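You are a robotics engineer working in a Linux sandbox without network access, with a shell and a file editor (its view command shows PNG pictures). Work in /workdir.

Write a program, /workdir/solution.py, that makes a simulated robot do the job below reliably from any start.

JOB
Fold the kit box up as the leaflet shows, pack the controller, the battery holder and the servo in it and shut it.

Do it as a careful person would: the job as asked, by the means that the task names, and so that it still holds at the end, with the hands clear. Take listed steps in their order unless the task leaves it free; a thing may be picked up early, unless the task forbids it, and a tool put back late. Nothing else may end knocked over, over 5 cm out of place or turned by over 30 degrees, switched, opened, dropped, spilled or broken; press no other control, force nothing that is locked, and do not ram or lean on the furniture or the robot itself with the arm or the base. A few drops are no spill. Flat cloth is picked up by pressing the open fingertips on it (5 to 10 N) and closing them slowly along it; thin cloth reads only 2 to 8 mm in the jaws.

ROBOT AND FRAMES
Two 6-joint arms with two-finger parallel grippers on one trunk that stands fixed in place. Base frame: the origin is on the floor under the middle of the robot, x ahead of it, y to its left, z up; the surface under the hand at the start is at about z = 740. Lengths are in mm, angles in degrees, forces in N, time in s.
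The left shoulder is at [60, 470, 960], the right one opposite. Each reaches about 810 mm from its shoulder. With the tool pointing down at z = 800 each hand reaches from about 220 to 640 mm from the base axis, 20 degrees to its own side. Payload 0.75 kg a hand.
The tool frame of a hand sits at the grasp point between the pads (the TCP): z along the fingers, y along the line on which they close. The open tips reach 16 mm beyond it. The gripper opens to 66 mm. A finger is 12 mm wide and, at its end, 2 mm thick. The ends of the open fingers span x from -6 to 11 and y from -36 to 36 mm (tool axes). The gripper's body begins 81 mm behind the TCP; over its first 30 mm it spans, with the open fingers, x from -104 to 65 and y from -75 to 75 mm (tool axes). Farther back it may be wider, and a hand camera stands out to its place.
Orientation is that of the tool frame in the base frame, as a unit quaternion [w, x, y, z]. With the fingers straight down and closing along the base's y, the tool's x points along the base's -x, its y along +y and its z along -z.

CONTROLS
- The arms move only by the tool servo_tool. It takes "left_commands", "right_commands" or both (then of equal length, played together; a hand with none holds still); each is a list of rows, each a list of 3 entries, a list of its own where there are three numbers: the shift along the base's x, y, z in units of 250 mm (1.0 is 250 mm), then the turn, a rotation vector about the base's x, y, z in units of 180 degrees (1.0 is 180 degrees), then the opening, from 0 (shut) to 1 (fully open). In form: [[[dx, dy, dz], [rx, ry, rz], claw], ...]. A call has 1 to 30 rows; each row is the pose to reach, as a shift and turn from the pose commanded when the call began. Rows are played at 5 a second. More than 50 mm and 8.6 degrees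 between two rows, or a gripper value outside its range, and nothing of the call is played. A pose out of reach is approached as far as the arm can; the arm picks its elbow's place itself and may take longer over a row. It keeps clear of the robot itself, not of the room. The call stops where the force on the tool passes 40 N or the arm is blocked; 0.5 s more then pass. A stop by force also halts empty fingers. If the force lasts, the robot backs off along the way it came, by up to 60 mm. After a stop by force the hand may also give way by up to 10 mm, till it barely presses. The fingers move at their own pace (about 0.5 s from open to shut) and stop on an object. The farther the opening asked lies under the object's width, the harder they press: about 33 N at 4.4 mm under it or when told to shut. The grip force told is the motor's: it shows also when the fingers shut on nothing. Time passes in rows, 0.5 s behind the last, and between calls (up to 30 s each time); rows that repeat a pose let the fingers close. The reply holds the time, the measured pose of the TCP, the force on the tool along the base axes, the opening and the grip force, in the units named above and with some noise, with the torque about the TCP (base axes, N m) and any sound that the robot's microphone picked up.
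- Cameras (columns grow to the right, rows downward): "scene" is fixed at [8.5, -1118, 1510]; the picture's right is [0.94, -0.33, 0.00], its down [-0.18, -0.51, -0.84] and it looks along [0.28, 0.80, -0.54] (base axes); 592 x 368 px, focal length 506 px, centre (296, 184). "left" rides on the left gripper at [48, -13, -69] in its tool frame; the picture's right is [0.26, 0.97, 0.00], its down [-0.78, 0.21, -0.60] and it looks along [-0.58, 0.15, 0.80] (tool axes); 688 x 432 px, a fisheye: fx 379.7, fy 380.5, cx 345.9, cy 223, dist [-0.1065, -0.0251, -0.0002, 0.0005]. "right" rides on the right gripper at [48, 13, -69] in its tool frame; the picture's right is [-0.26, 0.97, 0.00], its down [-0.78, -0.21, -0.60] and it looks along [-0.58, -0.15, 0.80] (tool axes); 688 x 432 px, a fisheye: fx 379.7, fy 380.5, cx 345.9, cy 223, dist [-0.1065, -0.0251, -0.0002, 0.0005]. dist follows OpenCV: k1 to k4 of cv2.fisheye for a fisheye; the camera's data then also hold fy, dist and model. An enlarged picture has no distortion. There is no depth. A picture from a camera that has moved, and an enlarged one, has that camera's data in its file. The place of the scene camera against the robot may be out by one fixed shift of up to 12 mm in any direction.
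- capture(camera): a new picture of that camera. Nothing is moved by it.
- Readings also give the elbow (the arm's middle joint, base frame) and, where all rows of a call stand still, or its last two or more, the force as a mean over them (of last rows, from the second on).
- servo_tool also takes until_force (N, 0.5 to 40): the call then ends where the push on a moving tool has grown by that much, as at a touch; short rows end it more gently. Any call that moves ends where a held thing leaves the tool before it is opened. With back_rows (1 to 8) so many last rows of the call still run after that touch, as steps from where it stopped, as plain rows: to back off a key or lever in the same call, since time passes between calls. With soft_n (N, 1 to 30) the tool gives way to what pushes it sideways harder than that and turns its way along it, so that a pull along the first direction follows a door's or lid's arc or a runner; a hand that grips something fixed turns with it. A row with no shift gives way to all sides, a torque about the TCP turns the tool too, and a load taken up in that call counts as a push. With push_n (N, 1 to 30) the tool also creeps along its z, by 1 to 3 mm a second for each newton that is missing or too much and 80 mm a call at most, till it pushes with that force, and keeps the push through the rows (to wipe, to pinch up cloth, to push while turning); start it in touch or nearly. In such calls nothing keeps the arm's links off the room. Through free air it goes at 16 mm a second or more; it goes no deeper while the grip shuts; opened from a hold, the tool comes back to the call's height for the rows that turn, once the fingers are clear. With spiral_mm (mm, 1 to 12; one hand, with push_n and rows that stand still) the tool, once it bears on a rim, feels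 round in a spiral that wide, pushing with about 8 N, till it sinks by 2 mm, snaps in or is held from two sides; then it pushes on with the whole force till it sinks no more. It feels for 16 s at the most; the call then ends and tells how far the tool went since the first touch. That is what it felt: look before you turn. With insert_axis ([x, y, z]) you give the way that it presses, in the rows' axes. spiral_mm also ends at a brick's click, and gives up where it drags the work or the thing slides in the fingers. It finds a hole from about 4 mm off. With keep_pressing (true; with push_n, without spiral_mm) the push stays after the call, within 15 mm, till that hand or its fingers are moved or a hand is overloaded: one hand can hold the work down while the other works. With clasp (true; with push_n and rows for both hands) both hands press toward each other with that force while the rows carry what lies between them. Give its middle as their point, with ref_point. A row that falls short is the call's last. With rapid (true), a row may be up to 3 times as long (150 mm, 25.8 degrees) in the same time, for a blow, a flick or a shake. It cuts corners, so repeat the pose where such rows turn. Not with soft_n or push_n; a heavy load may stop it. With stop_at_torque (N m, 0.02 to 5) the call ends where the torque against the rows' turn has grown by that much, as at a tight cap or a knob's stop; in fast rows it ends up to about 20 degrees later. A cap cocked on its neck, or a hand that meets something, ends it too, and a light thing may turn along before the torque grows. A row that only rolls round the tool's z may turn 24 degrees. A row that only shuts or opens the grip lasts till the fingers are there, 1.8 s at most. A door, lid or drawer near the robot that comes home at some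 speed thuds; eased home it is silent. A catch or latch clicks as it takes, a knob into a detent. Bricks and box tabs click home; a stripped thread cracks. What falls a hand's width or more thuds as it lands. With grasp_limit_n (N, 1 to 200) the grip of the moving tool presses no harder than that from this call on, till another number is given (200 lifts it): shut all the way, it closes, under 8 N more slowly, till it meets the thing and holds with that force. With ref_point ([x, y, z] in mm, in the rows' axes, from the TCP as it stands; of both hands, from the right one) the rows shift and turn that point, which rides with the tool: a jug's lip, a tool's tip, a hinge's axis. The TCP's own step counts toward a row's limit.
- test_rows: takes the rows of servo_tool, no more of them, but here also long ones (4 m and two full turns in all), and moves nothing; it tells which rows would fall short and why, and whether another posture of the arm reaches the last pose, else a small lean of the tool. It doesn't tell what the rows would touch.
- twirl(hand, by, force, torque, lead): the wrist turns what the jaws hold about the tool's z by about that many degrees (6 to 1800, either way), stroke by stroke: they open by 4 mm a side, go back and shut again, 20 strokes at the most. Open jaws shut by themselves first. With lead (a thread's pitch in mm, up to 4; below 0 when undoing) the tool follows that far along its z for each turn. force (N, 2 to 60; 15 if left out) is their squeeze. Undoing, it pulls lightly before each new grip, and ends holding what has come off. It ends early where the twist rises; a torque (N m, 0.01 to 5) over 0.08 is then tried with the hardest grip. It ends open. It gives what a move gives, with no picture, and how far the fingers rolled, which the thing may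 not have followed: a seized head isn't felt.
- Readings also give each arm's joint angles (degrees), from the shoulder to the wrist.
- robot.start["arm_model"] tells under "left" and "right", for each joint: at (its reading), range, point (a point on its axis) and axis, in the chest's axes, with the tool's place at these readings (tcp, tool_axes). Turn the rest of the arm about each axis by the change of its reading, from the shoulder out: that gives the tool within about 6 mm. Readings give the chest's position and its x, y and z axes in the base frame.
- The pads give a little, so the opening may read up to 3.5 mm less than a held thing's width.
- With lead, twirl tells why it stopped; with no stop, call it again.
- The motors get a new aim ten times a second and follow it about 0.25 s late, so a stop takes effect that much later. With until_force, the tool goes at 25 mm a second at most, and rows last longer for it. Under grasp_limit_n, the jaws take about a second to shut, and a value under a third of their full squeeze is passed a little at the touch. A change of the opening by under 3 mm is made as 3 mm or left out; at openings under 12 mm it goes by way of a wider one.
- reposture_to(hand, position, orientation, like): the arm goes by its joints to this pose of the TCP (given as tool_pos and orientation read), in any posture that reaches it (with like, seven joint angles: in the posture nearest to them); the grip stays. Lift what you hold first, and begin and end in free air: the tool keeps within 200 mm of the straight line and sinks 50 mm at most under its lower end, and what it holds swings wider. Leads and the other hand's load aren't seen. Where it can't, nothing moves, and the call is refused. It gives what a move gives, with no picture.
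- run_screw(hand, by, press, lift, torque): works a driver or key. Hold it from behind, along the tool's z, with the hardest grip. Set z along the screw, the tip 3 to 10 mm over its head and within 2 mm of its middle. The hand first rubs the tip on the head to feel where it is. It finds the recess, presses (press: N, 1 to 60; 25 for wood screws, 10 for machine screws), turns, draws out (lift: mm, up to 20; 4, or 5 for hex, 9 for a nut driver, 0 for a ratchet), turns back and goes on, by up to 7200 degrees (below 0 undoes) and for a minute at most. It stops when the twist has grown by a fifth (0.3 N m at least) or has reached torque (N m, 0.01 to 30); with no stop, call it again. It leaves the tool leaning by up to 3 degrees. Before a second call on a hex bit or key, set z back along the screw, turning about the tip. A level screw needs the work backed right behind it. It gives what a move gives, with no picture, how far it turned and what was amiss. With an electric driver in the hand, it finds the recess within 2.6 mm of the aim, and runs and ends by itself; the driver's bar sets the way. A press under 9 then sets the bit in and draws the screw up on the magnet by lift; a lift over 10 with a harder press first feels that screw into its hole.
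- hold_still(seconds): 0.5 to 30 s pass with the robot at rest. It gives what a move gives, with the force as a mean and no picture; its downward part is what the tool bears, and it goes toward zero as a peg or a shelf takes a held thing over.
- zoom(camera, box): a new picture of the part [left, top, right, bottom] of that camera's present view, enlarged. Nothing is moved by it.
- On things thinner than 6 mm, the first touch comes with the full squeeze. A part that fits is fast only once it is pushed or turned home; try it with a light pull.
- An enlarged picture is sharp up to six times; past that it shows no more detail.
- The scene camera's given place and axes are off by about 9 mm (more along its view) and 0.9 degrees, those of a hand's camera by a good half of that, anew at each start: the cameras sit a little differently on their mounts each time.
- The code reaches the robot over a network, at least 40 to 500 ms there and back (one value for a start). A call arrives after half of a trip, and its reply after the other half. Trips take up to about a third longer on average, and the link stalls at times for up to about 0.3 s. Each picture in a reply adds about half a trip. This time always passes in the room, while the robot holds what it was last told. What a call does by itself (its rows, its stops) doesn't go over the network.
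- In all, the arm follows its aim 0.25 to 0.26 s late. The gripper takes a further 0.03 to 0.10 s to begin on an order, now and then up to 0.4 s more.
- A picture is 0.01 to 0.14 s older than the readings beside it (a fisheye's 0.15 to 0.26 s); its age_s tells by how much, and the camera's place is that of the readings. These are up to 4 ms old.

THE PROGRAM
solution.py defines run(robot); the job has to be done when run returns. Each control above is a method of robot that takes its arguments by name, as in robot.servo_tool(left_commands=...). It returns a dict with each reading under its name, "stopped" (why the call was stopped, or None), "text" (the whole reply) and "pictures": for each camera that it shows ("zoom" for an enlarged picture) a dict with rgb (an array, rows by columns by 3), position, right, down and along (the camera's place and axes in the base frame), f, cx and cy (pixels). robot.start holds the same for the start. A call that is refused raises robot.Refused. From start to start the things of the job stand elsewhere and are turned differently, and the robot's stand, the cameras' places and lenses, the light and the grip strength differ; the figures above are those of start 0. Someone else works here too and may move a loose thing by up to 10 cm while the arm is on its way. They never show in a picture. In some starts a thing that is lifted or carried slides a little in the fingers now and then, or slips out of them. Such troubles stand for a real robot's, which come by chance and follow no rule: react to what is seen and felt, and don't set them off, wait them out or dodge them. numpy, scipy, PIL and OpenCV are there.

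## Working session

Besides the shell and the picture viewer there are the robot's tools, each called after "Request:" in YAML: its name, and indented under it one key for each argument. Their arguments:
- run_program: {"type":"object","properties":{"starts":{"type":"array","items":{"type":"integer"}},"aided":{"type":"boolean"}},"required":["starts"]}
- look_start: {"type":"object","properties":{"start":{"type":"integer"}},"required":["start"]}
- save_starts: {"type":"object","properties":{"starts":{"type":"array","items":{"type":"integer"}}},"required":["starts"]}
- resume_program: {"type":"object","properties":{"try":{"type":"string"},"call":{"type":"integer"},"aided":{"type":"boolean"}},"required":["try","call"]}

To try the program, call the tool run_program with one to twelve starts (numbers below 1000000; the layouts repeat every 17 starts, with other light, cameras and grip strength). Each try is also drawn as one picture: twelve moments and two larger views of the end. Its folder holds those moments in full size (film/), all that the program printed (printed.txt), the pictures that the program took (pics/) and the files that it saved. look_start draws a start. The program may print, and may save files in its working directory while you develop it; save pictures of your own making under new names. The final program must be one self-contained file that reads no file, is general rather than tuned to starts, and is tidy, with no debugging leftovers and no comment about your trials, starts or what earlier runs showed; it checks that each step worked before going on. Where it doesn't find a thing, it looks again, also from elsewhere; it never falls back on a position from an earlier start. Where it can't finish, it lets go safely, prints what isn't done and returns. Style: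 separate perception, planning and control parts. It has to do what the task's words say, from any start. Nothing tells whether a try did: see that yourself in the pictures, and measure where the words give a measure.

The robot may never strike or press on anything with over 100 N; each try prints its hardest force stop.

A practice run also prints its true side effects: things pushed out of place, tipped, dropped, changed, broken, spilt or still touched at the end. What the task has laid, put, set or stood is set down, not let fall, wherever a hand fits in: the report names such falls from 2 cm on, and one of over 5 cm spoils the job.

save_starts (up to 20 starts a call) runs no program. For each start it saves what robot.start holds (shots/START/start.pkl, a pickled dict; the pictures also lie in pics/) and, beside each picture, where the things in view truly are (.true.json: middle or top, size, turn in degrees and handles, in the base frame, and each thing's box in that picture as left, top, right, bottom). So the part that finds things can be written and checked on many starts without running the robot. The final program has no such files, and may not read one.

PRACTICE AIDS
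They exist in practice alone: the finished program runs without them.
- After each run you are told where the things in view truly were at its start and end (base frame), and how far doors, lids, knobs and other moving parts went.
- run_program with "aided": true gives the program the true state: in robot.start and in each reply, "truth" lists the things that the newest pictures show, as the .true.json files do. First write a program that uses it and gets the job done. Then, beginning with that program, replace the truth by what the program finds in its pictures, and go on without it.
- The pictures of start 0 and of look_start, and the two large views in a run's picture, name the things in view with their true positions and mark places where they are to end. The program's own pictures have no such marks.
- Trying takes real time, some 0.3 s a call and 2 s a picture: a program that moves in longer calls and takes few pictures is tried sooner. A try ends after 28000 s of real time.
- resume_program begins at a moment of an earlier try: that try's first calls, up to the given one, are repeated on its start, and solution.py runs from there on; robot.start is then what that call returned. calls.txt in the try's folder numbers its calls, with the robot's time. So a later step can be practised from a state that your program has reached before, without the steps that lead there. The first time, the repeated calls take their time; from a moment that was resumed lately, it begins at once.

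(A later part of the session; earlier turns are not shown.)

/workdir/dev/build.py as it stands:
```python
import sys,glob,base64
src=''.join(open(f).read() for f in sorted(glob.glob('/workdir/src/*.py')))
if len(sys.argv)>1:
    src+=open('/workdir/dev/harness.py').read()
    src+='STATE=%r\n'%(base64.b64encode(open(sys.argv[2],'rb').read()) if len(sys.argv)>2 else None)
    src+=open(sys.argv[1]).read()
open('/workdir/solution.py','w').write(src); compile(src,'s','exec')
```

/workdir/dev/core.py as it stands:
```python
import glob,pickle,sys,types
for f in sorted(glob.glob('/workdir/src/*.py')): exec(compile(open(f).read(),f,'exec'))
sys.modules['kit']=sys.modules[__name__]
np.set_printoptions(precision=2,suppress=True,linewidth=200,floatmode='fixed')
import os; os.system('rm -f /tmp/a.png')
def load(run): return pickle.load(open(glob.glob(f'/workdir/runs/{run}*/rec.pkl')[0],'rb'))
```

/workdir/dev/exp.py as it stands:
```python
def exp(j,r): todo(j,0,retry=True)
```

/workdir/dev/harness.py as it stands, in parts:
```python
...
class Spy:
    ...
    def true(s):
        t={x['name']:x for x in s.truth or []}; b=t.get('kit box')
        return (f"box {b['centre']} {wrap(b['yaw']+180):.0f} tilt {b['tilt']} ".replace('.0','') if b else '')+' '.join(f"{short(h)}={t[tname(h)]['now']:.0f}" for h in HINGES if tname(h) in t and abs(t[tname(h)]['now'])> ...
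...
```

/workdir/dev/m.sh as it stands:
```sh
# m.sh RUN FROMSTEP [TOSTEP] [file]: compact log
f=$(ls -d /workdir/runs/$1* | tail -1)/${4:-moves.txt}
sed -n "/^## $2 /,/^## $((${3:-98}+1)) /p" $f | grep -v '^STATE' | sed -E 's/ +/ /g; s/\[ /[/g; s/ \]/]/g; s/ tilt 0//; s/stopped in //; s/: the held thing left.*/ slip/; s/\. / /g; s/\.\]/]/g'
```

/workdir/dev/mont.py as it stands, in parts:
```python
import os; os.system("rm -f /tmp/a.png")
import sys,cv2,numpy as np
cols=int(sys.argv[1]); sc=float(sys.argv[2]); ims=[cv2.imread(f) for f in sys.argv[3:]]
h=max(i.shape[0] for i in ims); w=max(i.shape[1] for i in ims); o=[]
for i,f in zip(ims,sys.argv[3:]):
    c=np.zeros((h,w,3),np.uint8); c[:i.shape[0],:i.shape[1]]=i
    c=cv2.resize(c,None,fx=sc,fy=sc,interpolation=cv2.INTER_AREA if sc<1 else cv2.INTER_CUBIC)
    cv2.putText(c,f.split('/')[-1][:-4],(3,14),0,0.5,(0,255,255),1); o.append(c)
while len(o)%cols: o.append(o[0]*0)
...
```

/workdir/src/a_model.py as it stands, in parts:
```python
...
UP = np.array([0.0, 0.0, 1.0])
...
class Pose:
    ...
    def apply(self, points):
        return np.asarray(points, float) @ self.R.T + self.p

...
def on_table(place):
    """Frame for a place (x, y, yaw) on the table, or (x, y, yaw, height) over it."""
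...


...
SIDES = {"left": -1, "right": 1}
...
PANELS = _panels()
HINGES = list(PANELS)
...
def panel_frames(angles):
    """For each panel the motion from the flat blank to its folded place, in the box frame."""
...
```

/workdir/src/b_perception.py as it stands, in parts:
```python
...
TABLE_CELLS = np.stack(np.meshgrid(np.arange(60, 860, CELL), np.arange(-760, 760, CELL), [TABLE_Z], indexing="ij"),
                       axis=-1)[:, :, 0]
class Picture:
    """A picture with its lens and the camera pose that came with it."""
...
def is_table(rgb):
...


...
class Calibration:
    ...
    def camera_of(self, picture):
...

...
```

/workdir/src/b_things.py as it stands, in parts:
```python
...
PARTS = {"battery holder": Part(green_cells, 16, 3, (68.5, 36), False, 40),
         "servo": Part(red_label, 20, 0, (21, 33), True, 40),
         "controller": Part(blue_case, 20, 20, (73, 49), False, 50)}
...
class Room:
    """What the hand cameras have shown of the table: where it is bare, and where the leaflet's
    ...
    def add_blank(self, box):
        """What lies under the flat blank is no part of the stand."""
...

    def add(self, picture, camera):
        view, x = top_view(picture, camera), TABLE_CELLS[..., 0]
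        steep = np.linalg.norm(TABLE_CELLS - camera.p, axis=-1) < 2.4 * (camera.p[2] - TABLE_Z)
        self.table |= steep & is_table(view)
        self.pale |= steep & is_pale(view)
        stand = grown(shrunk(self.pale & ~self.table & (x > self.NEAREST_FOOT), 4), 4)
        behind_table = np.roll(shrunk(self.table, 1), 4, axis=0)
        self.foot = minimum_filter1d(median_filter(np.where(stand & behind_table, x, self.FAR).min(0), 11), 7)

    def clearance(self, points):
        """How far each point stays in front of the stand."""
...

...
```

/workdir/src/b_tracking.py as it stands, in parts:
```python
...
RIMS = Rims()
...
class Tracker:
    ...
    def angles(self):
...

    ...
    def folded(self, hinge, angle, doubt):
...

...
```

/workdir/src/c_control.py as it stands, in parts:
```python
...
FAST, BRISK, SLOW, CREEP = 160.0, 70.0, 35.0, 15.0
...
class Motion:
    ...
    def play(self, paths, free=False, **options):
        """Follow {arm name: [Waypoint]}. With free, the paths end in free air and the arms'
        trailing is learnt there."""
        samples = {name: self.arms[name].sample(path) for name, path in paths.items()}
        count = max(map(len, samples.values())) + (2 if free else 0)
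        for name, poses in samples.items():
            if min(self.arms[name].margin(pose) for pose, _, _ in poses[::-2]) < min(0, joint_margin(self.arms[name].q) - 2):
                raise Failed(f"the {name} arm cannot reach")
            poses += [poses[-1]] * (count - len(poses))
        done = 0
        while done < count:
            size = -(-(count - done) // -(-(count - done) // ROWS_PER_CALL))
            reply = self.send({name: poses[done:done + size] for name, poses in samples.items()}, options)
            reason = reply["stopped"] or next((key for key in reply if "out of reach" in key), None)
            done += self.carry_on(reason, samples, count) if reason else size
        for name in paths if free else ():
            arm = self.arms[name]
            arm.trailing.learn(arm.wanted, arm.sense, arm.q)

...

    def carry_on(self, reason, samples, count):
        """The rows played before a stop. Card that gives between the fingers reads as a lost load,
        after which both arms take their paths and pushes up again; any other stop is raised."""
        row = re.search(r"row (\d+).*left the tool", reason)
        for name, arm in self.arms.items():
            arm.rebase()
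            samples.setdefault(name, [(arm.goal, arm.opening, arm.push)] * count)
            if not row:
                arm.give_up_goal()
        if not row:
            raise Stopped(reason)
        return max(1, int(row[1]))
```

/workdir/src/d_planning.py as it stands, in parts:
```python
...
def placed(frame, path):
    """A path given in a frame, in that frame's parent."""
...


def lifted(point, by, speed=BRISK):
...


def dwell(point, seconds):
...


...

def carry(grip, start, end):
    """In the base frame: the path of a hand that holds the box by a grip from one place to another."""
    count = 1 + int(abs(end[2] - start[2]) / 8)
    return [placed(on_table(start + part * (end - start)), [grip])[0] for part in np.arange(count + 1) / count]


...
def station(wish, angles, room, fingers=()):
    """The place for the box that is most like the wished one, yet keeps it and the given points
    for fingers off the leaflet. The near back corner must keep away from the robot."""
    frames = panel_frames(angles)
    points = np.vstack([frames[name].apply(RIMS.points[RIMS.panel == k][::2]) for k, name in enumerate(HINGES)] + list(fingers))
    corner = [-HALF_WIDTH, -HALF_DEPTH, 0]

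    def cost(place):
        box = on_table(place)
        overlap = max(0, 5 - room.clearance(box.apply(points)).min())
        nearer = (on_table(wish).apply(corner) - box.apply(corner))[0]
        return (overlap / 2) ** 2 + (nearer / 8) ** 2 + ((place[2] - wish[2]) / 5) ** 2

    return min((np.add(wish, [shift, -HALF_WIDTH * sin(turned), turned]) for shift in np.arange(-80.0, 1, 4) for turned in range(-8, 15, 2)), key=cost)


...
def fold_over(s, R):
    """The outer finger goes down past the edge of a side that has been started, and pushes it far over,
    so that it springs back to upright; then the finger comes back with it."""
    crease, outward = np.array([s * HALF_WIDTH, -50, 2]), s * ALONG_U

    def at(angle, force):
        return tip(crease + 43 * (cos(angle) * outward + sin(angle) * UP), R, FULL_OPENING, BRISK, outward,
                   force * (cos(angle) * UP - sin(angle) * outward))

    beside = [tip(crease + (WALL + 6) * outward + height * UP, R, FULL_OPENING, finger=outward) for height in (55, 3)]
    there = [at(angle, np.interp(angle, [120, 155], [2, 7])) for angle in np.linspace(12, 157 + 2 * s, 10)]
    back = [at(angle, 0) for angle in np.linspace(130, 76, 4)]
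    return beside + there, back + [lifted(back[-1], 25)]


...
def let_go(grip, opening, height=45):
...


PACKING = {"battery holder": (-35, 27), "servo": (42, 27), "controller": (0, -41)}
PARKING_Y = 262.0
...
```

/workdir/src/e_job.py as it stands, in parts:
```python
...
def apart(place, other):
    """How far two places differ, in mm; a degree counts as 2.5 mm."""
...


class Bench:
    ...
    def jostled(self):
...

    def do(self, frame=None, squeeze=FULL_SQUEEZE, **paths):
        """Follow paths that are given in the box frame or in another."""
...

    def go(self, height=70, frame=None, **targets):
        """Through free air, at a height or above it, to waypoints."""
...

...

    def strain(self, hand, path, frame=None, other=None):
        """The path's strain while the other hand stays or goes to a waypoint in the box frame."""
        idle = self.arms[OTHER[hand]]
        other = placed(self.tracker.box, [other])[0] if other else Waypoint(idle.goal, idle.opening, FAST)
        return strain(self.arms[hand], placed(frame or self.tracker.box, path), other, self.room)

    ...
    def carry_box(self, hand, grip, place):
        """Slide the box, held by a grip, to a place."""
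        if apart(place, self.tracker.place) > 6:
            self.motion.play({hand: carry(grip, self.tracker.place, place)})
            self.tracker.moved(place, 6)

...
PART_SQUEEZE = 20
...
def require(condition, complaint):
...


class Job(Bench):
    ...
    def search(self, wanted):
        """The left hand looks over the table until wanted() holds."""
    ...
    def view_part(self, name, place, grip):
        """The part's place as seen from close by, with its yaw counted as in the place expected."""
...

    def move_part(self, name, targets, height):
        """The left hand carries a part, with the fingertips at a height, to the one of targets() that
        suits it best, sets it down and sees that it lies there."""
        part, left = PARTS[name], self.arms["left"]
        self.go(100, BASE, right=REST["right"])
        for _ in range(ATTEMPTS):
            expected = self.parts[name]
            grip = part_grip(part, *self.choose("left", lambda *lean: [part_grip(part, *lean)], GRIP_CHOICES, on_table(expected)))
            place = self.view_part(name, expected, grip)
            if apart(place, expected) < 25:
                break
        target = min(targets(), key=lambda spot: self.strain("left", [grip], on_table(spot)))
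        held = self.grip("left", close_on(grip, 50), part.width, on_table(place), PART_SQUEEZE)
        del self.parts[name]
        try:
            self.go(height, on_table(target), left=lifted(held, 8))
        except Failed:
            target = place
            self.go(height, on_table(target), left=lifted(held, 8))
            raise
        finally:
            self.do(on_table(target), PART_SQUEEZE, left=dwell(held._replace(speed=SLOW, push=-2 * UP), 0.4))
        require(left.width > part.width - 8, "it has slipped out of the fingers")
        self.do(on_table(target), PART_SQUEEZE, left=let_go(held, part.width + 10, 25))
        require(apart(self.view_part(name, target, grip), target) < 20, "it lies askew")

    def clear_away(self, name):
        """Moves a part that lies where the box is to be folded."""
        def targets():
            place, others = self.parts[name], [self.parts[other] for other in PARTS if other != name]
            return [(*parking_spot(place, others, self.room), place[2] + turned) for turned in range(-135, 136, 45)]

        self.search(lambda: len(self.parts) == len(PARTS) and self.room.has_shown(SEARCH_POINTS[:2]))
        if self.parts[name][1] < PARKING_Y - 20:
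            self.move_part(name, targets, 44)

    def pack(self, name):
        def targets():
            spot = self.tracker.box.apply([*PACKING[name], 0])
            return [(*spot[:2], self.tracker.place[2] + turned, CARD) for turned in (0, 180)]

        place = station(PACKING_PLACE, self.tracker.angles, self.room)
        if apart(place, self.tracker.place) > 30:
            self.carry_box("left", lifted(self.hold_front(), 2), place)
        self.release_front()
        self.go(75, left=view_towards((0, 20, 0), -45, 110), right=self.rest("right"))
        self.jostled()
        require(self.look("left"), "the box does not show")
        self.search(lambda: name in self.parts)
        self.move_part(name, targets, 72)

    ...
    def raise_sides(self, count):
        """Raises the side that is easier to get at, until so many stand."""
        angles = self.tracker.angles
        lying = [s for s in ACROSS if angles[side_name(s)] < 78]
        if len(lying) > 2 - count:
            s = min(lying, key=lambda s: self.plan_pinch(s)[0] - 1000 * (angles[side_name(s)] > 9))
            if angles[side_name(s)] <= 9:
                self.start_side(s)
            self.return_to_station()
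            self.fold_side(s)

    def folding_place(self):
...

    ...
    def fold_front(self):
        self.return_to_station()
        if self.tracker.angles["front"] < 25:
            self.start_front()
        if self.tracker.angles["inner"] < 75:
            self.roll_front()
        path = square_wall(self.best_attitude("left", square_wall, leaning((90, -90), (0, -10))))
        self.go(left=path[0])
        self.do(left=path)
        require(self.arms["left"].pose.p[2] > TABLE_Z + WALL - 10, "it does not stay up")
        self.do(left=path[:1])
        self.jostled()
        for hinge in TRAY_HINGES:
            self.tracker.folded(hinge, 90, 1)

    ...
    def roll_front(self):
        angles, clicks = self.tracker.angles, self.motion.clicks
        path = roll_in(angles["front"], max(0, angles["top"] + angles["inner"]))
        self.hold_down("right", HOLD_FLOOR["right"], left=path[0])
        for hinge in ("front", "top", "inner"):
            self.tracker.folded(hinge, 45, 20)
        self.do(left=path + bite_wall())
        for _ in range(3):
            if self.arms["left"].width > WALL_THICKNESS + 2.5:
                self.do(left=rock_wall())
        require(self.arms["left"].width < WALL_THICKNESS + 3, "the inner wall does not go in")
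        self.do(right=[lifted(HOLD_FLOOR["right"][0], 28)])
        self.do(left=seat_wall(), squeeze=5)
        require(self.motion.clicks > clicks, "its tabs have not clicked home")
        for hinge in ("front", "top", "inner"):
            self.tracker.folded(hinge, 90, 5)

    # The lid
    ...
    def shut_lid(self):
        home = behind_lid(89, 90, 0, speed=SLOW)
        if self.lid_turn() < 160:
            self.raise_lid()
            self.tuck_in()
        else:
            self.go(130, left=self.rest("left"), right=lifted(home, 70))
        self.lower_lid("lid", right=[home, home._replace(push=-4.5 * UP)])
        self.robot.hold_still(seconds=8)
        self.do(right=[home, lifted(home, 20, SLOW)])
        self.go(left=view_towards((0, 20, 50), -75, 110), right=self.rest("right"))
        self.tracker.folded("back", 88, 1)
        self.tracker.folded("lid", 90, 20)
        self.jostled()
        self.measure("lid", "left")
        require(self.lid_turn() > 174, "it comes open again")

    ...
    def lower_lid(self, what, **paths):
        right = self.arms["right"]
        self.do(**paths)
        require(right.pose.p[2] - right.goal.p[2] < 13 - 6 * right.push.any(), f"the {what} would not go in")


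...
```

```bash
cd /workdir && sh dev/m.sh 071_start21 4 4 | sed -n '10,16p'; sh dev/m.sh 071_start21 4 4 | grep look | tail -3; echo; sh dev/m.sh 071_start28 5 5; cd dev; cat > leaf.py <<'EOF'
# leaf.py RUN...: when did the leaflet move
from core import *
for run in sys.argv[1:]:
    last=None; out=[]
    for n,c,p,truth in load(run)['pics']:
        for t in truth or []:
            if t['name']=='leaflet' and (last is None or np.abs(np.subtract(t['centre'],last)).max()>0.5): out.append((n,[int(v) for v in t['centre'][:2]],int(t['yaw']))); last=t['centre']
    print(run,out)
EOF
python3 leaf.py 071_start28 071_start41 071_start39 071_start21 069_start24; cat room2.py
```

```text
 43 t78 r~ [-116 -50 58] e [-0.7 0.3 -0.2] F [3 4 6] w66.1 0N
 44 t80 l [-1 70 5] e [-1 -0.1 -0.1] F [-12 14 24] w0.0 9N
[45] look r ok 99 0.93 [399.6 -55.8 -4.5] T398,-58,-4 
 !! 46 row 15 (right hand): the force on the tool passed its limit at 40 N (the readings are from after th []
 46 t84 r [-24 -48 28] e [0 0 0] F [4 4 4] w66.1 0N
 47 t86 l [-3 79 12] e [-0.6 1.9 -7.1] F [12 -13 -10] w19.9 0N
 47 t86 r [-27 -51 40] e [-2.7 -0.3 -2.4] F [8 13 -6] w66.1 0N
[52] look r ok 259 0.81 [425.7 -59.6 -2.4] T428,-63,-2 nbe=-6/-6
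[55] look r ok 113 0.74 [427.3 -58.2 -2.5] T428,-63,-2 
[59] look r ok 164 0.88 [428.1 -58.9 -2.6] T428,-63,-2 ns=93/93 nfe=-34/-36 nbe=-22?/-36

## 5 raise the other side
 68 t138 r~ [120 -99 40] e [-0.1 -0.2 0.2] F [1 1 5] w61.9 0N
 68 t138 l~ [-7 168 85] e [-0.3 -0.8 -0.8] F [11 -8 -5] w65.9 0N
[69] look r ok 112 0.85 [398.9 -54.3 -2.7] T398,-50,-3 nfe=-22?/-34 nbe=-22?
 70 t143 r [118 -101 1] e [-2.3 -1.6 1.3] F [2 2 20] w44.0 12N
 71 t148 r [126 -99 41] e [2.5 -0 0.4] F [6 5 -8] w58.4 0N
[72] look r ok 104 0.85 [399.9 -54.2 -2.4] T399,-50,-2 fs=24/24 fbe=-0/-1 nfe=-22?/-34 nbe=-22?
 73 t151 l~ [-1 72 14] e [-1.2 2.1 -1.4] F [-8 7 5] w0.0 18N
 73 t151 r~ [116 -49 63] e [0.5 0.6 0.8] F [2 1 6] w66.0 0N
 74 t152 l [-1 72 3] e [-0.7 2 -2.1] F [-13 15 20] w0.0 18N
[75] look r ok 105 0.77 [400.3 -54.6 -2.5] T399,-50,-2 fbe=0/-1 nfe=-35/-34 nbe=-22?
 76 t156 r [29 -54 29] e [10.6 -3.7 5.8] F [14 0 16] w66.0 0N
 78 t167 r [70 -50 73] e [0.7 -0.4 -1.1] F [0 0 -10] w66.0 0N
[79] look r ok 89 0.69 [398.1 -56.7 -4.4] T396,-52,-4 fs=86/87 ffe=-22?/-12 fbe=-22?/-12 nbe=-22?/-34
## 6 fold in the near back ear
071_start28 [(1, [672, -215], -73), (49, [686, -211], -77)]
071_start41 [(1, [640, -38], -81), (29, [640, -37], -81), (52, [641, -37], -81)]
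071_start39 []
071_start21 []
069_start24 [(6, [640, -37], -81), (27, [643, -36], -81)]
from core import *
import core
class Spy: pass
core.Spy=Spy
ims=[]
for f in sys.argv[1:]:
    j=pickle.load(open(glob.glob('/workdir/runs/'+f)[0],'rb')); R=j.room
    v=np.zeros((*R.table.shape,3),np.uint8); v[R.pale]=200; v[R.table]=(60,60,160)
    v=cv2.resize(v,None,fx=2,fy=2,interpolation=cv2.INTER_NEAREST)
    px=lambda o:np.int32(np.c_[(o[:,1]+760)/2+.5,(o[:,0]-60)/2+.5])
    for B,c in ((j.tracker.box,(0,255,0)),(on_table(j.folding_place()),(255,255,0))):
        for n,pa in PANELS.items(): cv2.polylines(v,[px(B.apply(pa.outline))],True,c,1)
    for p in px(np.c_[R.foot,TABLE_CELLS[0,:,1]]): cv2.circle(v,tuple(map(int,p)),1,(0,255,255),-1)
    for p in j.parts.values(): cv2.circle(v,tuple(map(int,px(np.array([p]))[0])),20,(255,0,255),1)
    print(f,[(y,int(R.foot[(y+760)//4])) for y in range(-300,201,100)])
    ims.append(v[::-1,::-1][:,100:640])
cv2.imwrite('/tmp/a.png',np.hstack(ims))
```

```bash
cd /workdir/dev; python3 room2.py 071_start28/state_4.pkl 071_start41/state_4.pkl; cp /tmp/a.png /tmp/1.png; python3 mont.py 2 0.78 ../runs/071_start28/c044_right.jpg ../runs/071_start28/c049_right.jpg; python3 -c "
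import cv2,numpy as np
a,b=cv2.imread('/tmp/1.png'),cv2.imread('/tmp/a.png'); b=cv2.resize(b,(a.shape[1],b.shape[0])); cv2.imwrite('/tmp/a.png',np.vstack([a,b]))"
```

```text
071_start28/state_4.pkl [(-300, 600), (-200, 596), (-100, 552), (0, 636), (100, 2000), (200, 772)]
071_start41/state_4.pkl [(-300, 2000), (-200, 576), (-100, 556), (0, 540), (100, 524), (200, 2000)]
```

View /tmp/a.png

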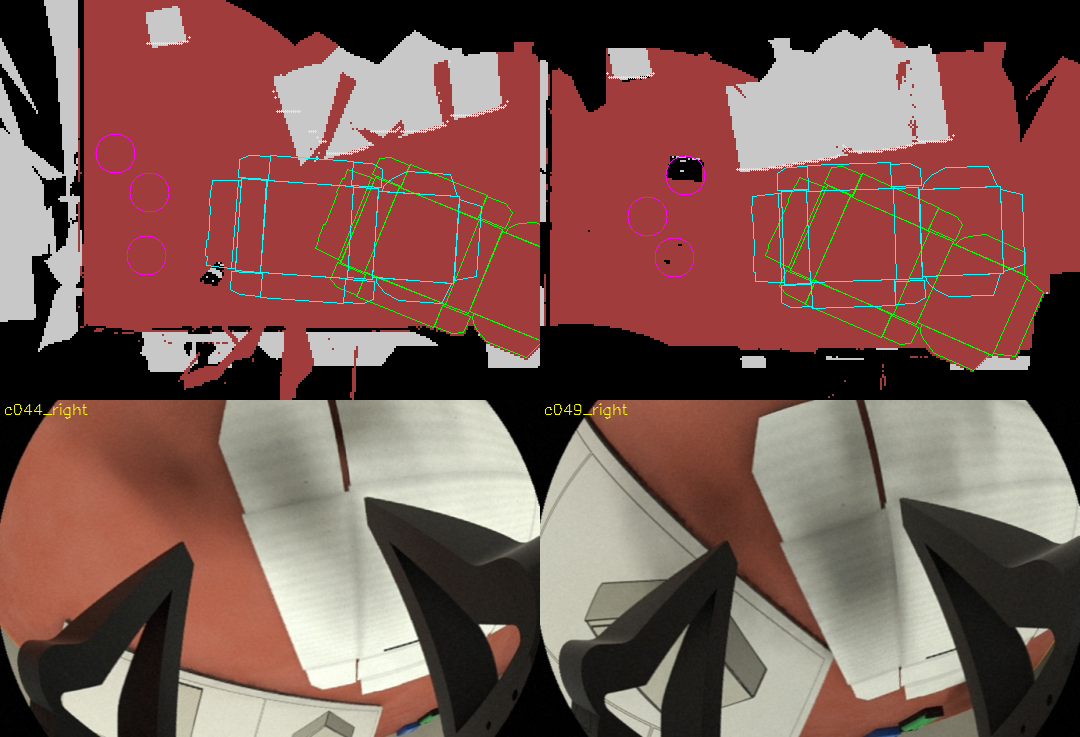

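```bash
cd /workdir && sh dev/m.sh 071_start39 10 10 | sed -n '12,40p' | grep -v '~'; echo; sh dev/m.sh 071_start41 14 14 | sed -n '7,28p' | grep -v ' r~'; echo; sh dev/m.sh 071_start28 16 16 | sed -n '4,30p' | grep -v ' r~'
```

```text
 !! 102 row 13 (left hand) slip
 103 t249 l [4 80 27] e [4.5 -0.4 14.3] F [-7 11 19] w18.5 28N
 104 t256 l [-1 84 12] e [-0.9 1.5 -0.7] F [-15 22 7] w8.2 25N
 105 t257 r [-2 -37 40] e [-2.1 -2.3 -3.9] F [7 5 -9] w0.0 26N
 106 t261 l [-3 82 70] e [-2.6 -1.1 -6.5] F [0 1 -8] w30.4 0N
 107 t262 l [-8 81 78] e [-3.2 -1.3 -6.8] F [2 -1 -7] w50.5 0N
 107 t262 r [-3 -44 51] e [-0.8 -0.4 -3.3] F [10 10 -9] w20.1 0N
 108 t264 l [-12 79 87] e [-1.6 -1.6 -6] F [3 -4 -6] w66.0 0N
 108 t264 r [-5 -52 61] e [-2.3 -1 -3.4] F [10 11 -7] w39.9 0N
 109 t265 l [-17 77 122] e [0.6 -1.8 -5] F [0 1 -8] w66.0 0N
 109 t265 r [-5 -72 92] e [-1.6 -0.8 -4.1] F [11 10 -6] w60.1 0N
[111] look l ok 148 0.73 [399.3 -56.6 -3.9] T399,-62,-5 front=93?/90 top=45?/79 inner=40?/100 ffe=86/90
[112] look r ok 174 0.63 [398.9 -58.9 -4.4] T399,-62,-5 front=93/90 top=53?/79 inner=33?/100 ffe=86/90
[113] look l ok 147 0.71 [399 -58.7 -4.4] T399,-62,-5 top=54?/79 inner=32?/100 ffe=86/90
[115] look l ok 129 0.80 [399.3 -58.7 -4.4] T399,-62,-5 top=57?/79 inner=29?/100 ffe=86/90
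[117] look l ok 191 0.73 [399.2 -58.3 -4.3] T399,-62,-5 front=93/90 top=55?/79 inner=31?/100 ffe=86/90
[119] look l ok 129 0.97 [399.8 -58.8 -4.4] T399,-62,-5 top=64?/79 inner=23?/100 ffe=86/90
 122 t287 r [0 -33 6] e [0.3 1.8 0.4] F [-3 -4 24] w0.0 24N
 !! 124 ['heard: click, click']
 124 t295 l [2 83 16] e [2 2.9 3.4] F [5 -5 14] w8.2 34N

 138 t360 l~ [96 205 80] e [0.6 -0.6 -0.8] F [-20 5 0] w65.9 0N
[139] scan batt[513 267 85]/517,268,85 serv[346 288 17]/356,290,17
 140 t364 l [99 188 7] e [-0.9 -1.2 0.7] F [3 -1 6] w39.5 20N
 !! 141 row 8 (left hand) slip
 142 t370 l~ [-36 28 16] e [-1.3 0.7 -1.9] F [2 -2 5] w0.0 2N
 143 t371 l [-37 31 5] e [-1.9 3.8 -4.6] F [-3 4 5] w0.0 2N
 144 t372 l [-36 31 19] e [0.8 0.1 -1.2] F [-2 2 -9] w19.9 0N
 145 t373 l [-35 32 33] e [1.2 1.2 -0.7] F [-3 1 -9] w39.9 0N
 146 t375 l [-34 30 71] e [0.5 -0.7 -2.4] F [-1 2 -9] w60.1 0N
 147 t378 l~ [-37 23 169] e [0.3 -0.7 -0.9] F [3 -2 -8] w65.9 0N
[148] look l ok 148 0.79 [401.1 82.1 -4.7] T404,82,-5 
[149] look r ok 204 0.85 [401.1 81.1 -4.7] T404,82,-5 
 150 t381 l~ [-63 84 109] e [2.3 -1.2 -0.9] F [14 -12 -3] w65.9 0N
[151] look l ok 98 0.69 [400.8 82.2 -4.8] T404,82,-5 
 152 t384 l~ [-185 269 168] e [-3 -1.8 -1.8] F [12 -8 -1] w65.9 0N
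[153] scan batt[449 220 43]/459,215,41 serv[341 290 17]/356,290,17 cont[419 343 -43]/431,341,-43
 154 t387 l~ [27 131 81] e [0.1 1.3 -0.3] F [-15 9 0] w65.9 0N
[155] scan batt[457 217 40]/459,215,41 serv[345 289 17]/356,290,17
 156 t391 l [43 140 5] e [-0.8 1.1 -0.6] F [-2 0 8] w39.5 20N
 157 t394 l~ [-37 27 14] e [-1.7 0.4 -2] F [3 -1 4] w39.5 19N

 178 t426 l~ [126 248 85] e [0.2 0.3 1.8] F [-18 5 0] w66.0 0N
[179] scan cont[553 327 59]/551,329,59
 180 t430 l [135 254 7] e [0.5 0.3 0] F [5 -1 7] w49.2 17N
 !! 181 row 5 (left hand) slip
 182 t435 l~ [-1 -41 15] e [-1.1 0.3 -3] F [0 -1 4] w0.0 12N
 183 t436 l [-2 -40 6] e [-1.5 1.3 -4.1] F [2 -1 5] w0.0 13N
 184 t437 l [-4 -39 18] e [0.7 0.5 -2] F [12 -13 -7] w20.0 0N
 185 t439 l [-7 -39 31] e [-0.3 0.7 -2.2] F [12 -14 -7] w40.0 0N
 186 t440 l [-14 -40 68] e [1.1 -0.4 -1.8] F [12 -14 -5] w60.0 0N
 187 t443 l~ [-35 23 170] e [0.4 0.1 -0.4] F [9 -10 -2] w66.0 0N
[188] look l ok 121 0.68 [399 84.8 -4.2] T397,87,-4 
[189] look r ok 179 0.76 [398.5 84 -4.2] T397,87,-4 
 190 t446 l~ [-64 85 108] e [1.2 -0.5 -1.6] F [11 -12 -4] w66.0 0N
[191] look l ok 102 0.68 [398.9 84.8 -4.5] T397,87,-4 
 192 t449 l~ [-179 268 170] e [-0.3 -1 0.5] F [10 -6 -1] w66.0 0N
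[193] scan serv[446 105 -6]/449,110,-5 cont[553 320 62]/555,321,61
 194 t452 l~ [134 247 84] e [-0.5 0.7 0.9] F [-19 5 0] w66.0 0N
[195] scan cont[557 319 61]/555,321,61
 196 t456 l [139 246 7] e [-0.2 0.2 -0.5] F [-6 2 6] w49.1 20N
 197 t460 l~ [-1 -41 17] e [-0.6 0.1 -0.2] F [2 -2 5] w49.1 20N
 198 t461 l [-1 -40 11] e [-1 0.6 2] F [-1 2 11] w49.1 19N
 199 t462 l [-1 -42 34] e [-1.5 -1.3 -0.6] F [0 2 -8] w60.1 0N
 200 t464 l~ [-2 -41 85] e [-1 0.5 -0.9] F [0 1 -9] w66.0 0N
[201] scan cont[394 42 -5]/395,46,-5
## 17 shut the lid
```

```bash
cd /workdir && python3 - <<'EOF'
import json
for t in json.load(open('shots/0/pics/000_scene.true.json'))['things']:
    if t['name'] in ('servo','controller','battery holder','leaflet'): print(t['name'],t['size'])
p='src/b_things.py'; s=open(p).read()
s=s.replace('''        self.table |= steep & is_table(view)
''','''        table = steep & is_table(view)
        if table.any():
            self.table |= table & (view[..., 0] > 0.6 * np.median(view[table, 0]))
''')
s=s.replace('''    def add(self, picture, camera):
''','''    def add(self, picture, camera):
        """Only bright table counts as bare: the fingers take on its colour, too."""
''')
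open(p,'w').write(s)

p='src/d_planning.py'; s=open(p).read()
a=s.index('def carry('); b=s.index('def strain(')
s=s[:a]+'''def rim_points(angles):
    frames = panel_frames(angles)
    return np.vstack([frames[name].apply(RIMS.points[RIMS.panel == k][::2]) for k, name in enumerate(HINGES)])


def carry(grip, start, end, angles, room):
    """In the base frame: the path of a hand that holds the box by a grip from one place to another,
    swerving where the leaflet is in the way."""
    rims = rim_points(angles)
    places = np.linspace(start, end, 2 + int(max(abs(end[2] - start[2]) / 7, np.linalg.norm(end - start) / 40)))
    for place in places[1:-1]:
        place[0] -= np.clip(14 - room.clearance(on_table(place).apply(rims)).min(), 0, 35)
    return [placed(on_table(place), [grip])[0] for place in places]


'''+s[b:]
s=s.replace('''    frames = panel_frames(angles)
    points = np.vstack([frames[name].apply(RIMS.points[RIMS.panel == k][::2]) for k, name in enumerate(HINGES)] + list(fingers))
''','''    points = np.vstack([rim_points(angles), *fingers])
''')
s=s.replace("np.interp(angle, [120, 155], [2, 7])) for angle in np.linspace(12, 157 + 2 * s, 10)]","np.interp(angle, [120, 155], [2, 6.5 + 1.5 * s])) for angle in np.linspace(12, 156 + 3 * s, 10)]")
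s=s.replace('PACKING = {"battery holder": (-35, 27), "servo": (42, 27)','PACKING = {"battery holder": (-33, 27), "servo": (44, 27)')
open(p,'w').write(s)

p='src/c_control.py'; s=open(p).read()
s=s.replace("done += self.carry_on(reason, samples, count) if reason else size","done += self.carry_on(reason, samples, count, free) if reason else size")
s=s.replace('''    def carry_on(self, reason, samples, count):
        """The rows played before a stop. Card that gives between the fingers reads as a lost load,
        after which both arms take their paths and pushes up again; any other stop is raised."""
        row = re.search(''','''    def carry_on(self, reason, samples, count, free):
        """The rows played before a stop. Card that gives between the fingers while it is folded reads as
        a lost load, after which both arms take their paths and pushes up again; any other stop is raised."""
        row = not free and re.search(''')
open(p,'w').write(s)

p='src/e_job.py'; s=open(p).read()
s=s.replace("carry(grip, self.tracker.place, place)","carry(grip, self.tracker.place, place, self.tracker.angles, self.room)")
a=s.index('        try:\n            self.go(height, on_table(target)'); b=s.index('    def clear_away')
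s=s[:a]+'''        try:
            self.set_down(part, held, target, height)
        except Failed:
            if self.arms["left"].width > part.width - 4:
                self.set_down(part, held, place, height)
            raise
        require(apart(self.view_part(name, target, grip), target) < tolerance, "it lies askew")

    def set_down(self, part, held, place, height):
        self.go(height, on_table(place), left=lifted(held, 10))
        require(self.arms["left"].width > part.width - 8, "it has slipped out of the fingers")
        self.do(on_table(place), PART_SQUEEZE, left=dwell(held._replace(speed=SLOW, push=-2 * UP), 0.8) + let_go(held, part.width + 10, 25))

'''+s[b:]
s=s.replace("def move_part(self, name, targets, height):","def move_part(self, name, targets, height, tolerance):").replace('part, left = PARTS[name], self.arms["left"]','part = PARTS[name]')
s=s.replace("self.move_part(name, targets, 44)","self.move_part(name, targets, 44, 25)").replace("self.move_part(name, targets, 72)","self.move_part(name, targets, 72, 12)")
s=s.replace('''        angles, clicks = self.tracker.angles, self.motion.clicks
''','''        angles = self.tracker.angles
''').replace('''        require(self.motion.clicks > clicks, "its tabs have not clicked home")
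        for hinge in ("front", "top", "inner"):
            self.tracker.folded(hinge, 90, 5)
''','')
s=s.replace('''        if self.tracker.angles["inner"] < 75:
''','''        if not self.motion.clicks:
''').replace('''        self.do(left=path[:1])
        self.jostled()
''','''        self.do(left=path[:1])
        require(self.motion.clicks, "its tabs have not clicked home")
        self.jostled()
''')
s=s.replace("push=-4.5 * UP)])","push=-2.5 * UP)])").replace("13 - 6 * right.push.any()","12")
open(p,'w').write(s)
EOF
cat > dev/room3.py <<'EOF'
# room3.py RUN...: rebuild the room map from the pictures up to step 4
from core import *
import core,re
class Spy: pass
core.Spy=Spy
ims=[]
for run in sys.argv[1:]:
    d=glob.glob(f'/workdir/runs/{run}*')[0]; j=pickle.load(open(d+'/state_4.pkl','rb')); R=j.room=Room(); R.add_blank(j.tracker.box)
    for n,c,p,t in load(run)['pics']:
        if n<=j.robot.n and c in SIDES: pic=Picture(c,p); R.add(pic,j.calibrations[c].camera_of(pic))
    v=np.zeros((*R.table.shape,3),np.uint8); v[R.pale]=200; v[R.table]=(60,60,160)
    px=lambda o:np.int32(np.c_[(o[:,1]+760)/4+.5,(o[:,0]-60)/4+.5])
    for B,c in ((j.tracker.box,(0,255,0)),(on_table(j.folding_place()),(255,255,0))):
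        for n,pa in PANELS.items(): cv2.polylines(v,[px(B.apply(pa.outline))],True,c,1)
    for p in px(np.c_[R.foot,TABLE_CELLS[0,:,1]]): cv2.circle(v,tuple(map(int,p)),0,(0,255,255),-1)
    print(run,j.folding_place()); ims.append(v[::-1,::-1][:,50:320])
ims+=[ims[0]*0]*(-len(ims)%4)
cv2.imwrite('/tmp/a.png',np.vstack([np.hstack(ims[i:i+4]) for i in range(0,len(ims),4)]))
EOF
cd dev; python3 room3.py 071_start28 071_start41 071_start39 071_start21 069_start17 069_start24 069_start22 066
```

```text
controller [74.0, 50.0, 20.0]
battery holder [76.0, 40.0, 20.0]
servo [54.0, 45.0, 20.0]
071_start28 [384.00 -61.38   0.00]
071_start41 [388.00 -64.56   2.00]
071_start39 [400.00 -55.00  -4.00]
071_start21 [400.00 -55.00  -4.00]
069_start17 [400.00 -55.00  -4.00]
069_start24 [388.00 -64.56   2.00]
069_start22 [400.00 -55.00  -4.00]
066 [400.00 -55.00  -4.00]
```

View /tmp/a.png

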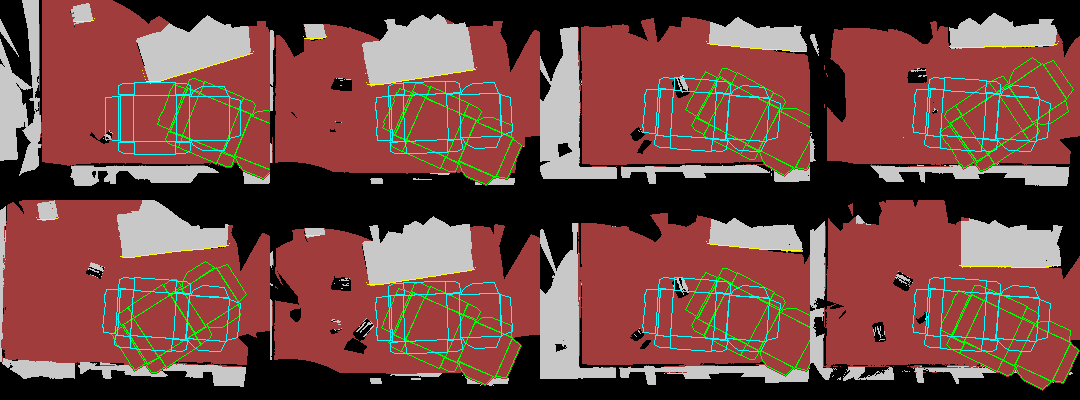

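```bash
cd /workdir && python3 dev/build.py dev/exp.py && cd dev && python3 dry2.py 11 | tail -4
```

```text
 60s start_side:350 | r 531 q5=18 JUMP 28 TABLE 18
 213s hold_front:111 | l 519 HANDS 33
 215s tilt_tray:457 | l 516 HANDS 33
  386s stations 400,-4 400,-4 392,-14 400,-2 400,-2 400,-4 380,-8 cpu 4
```

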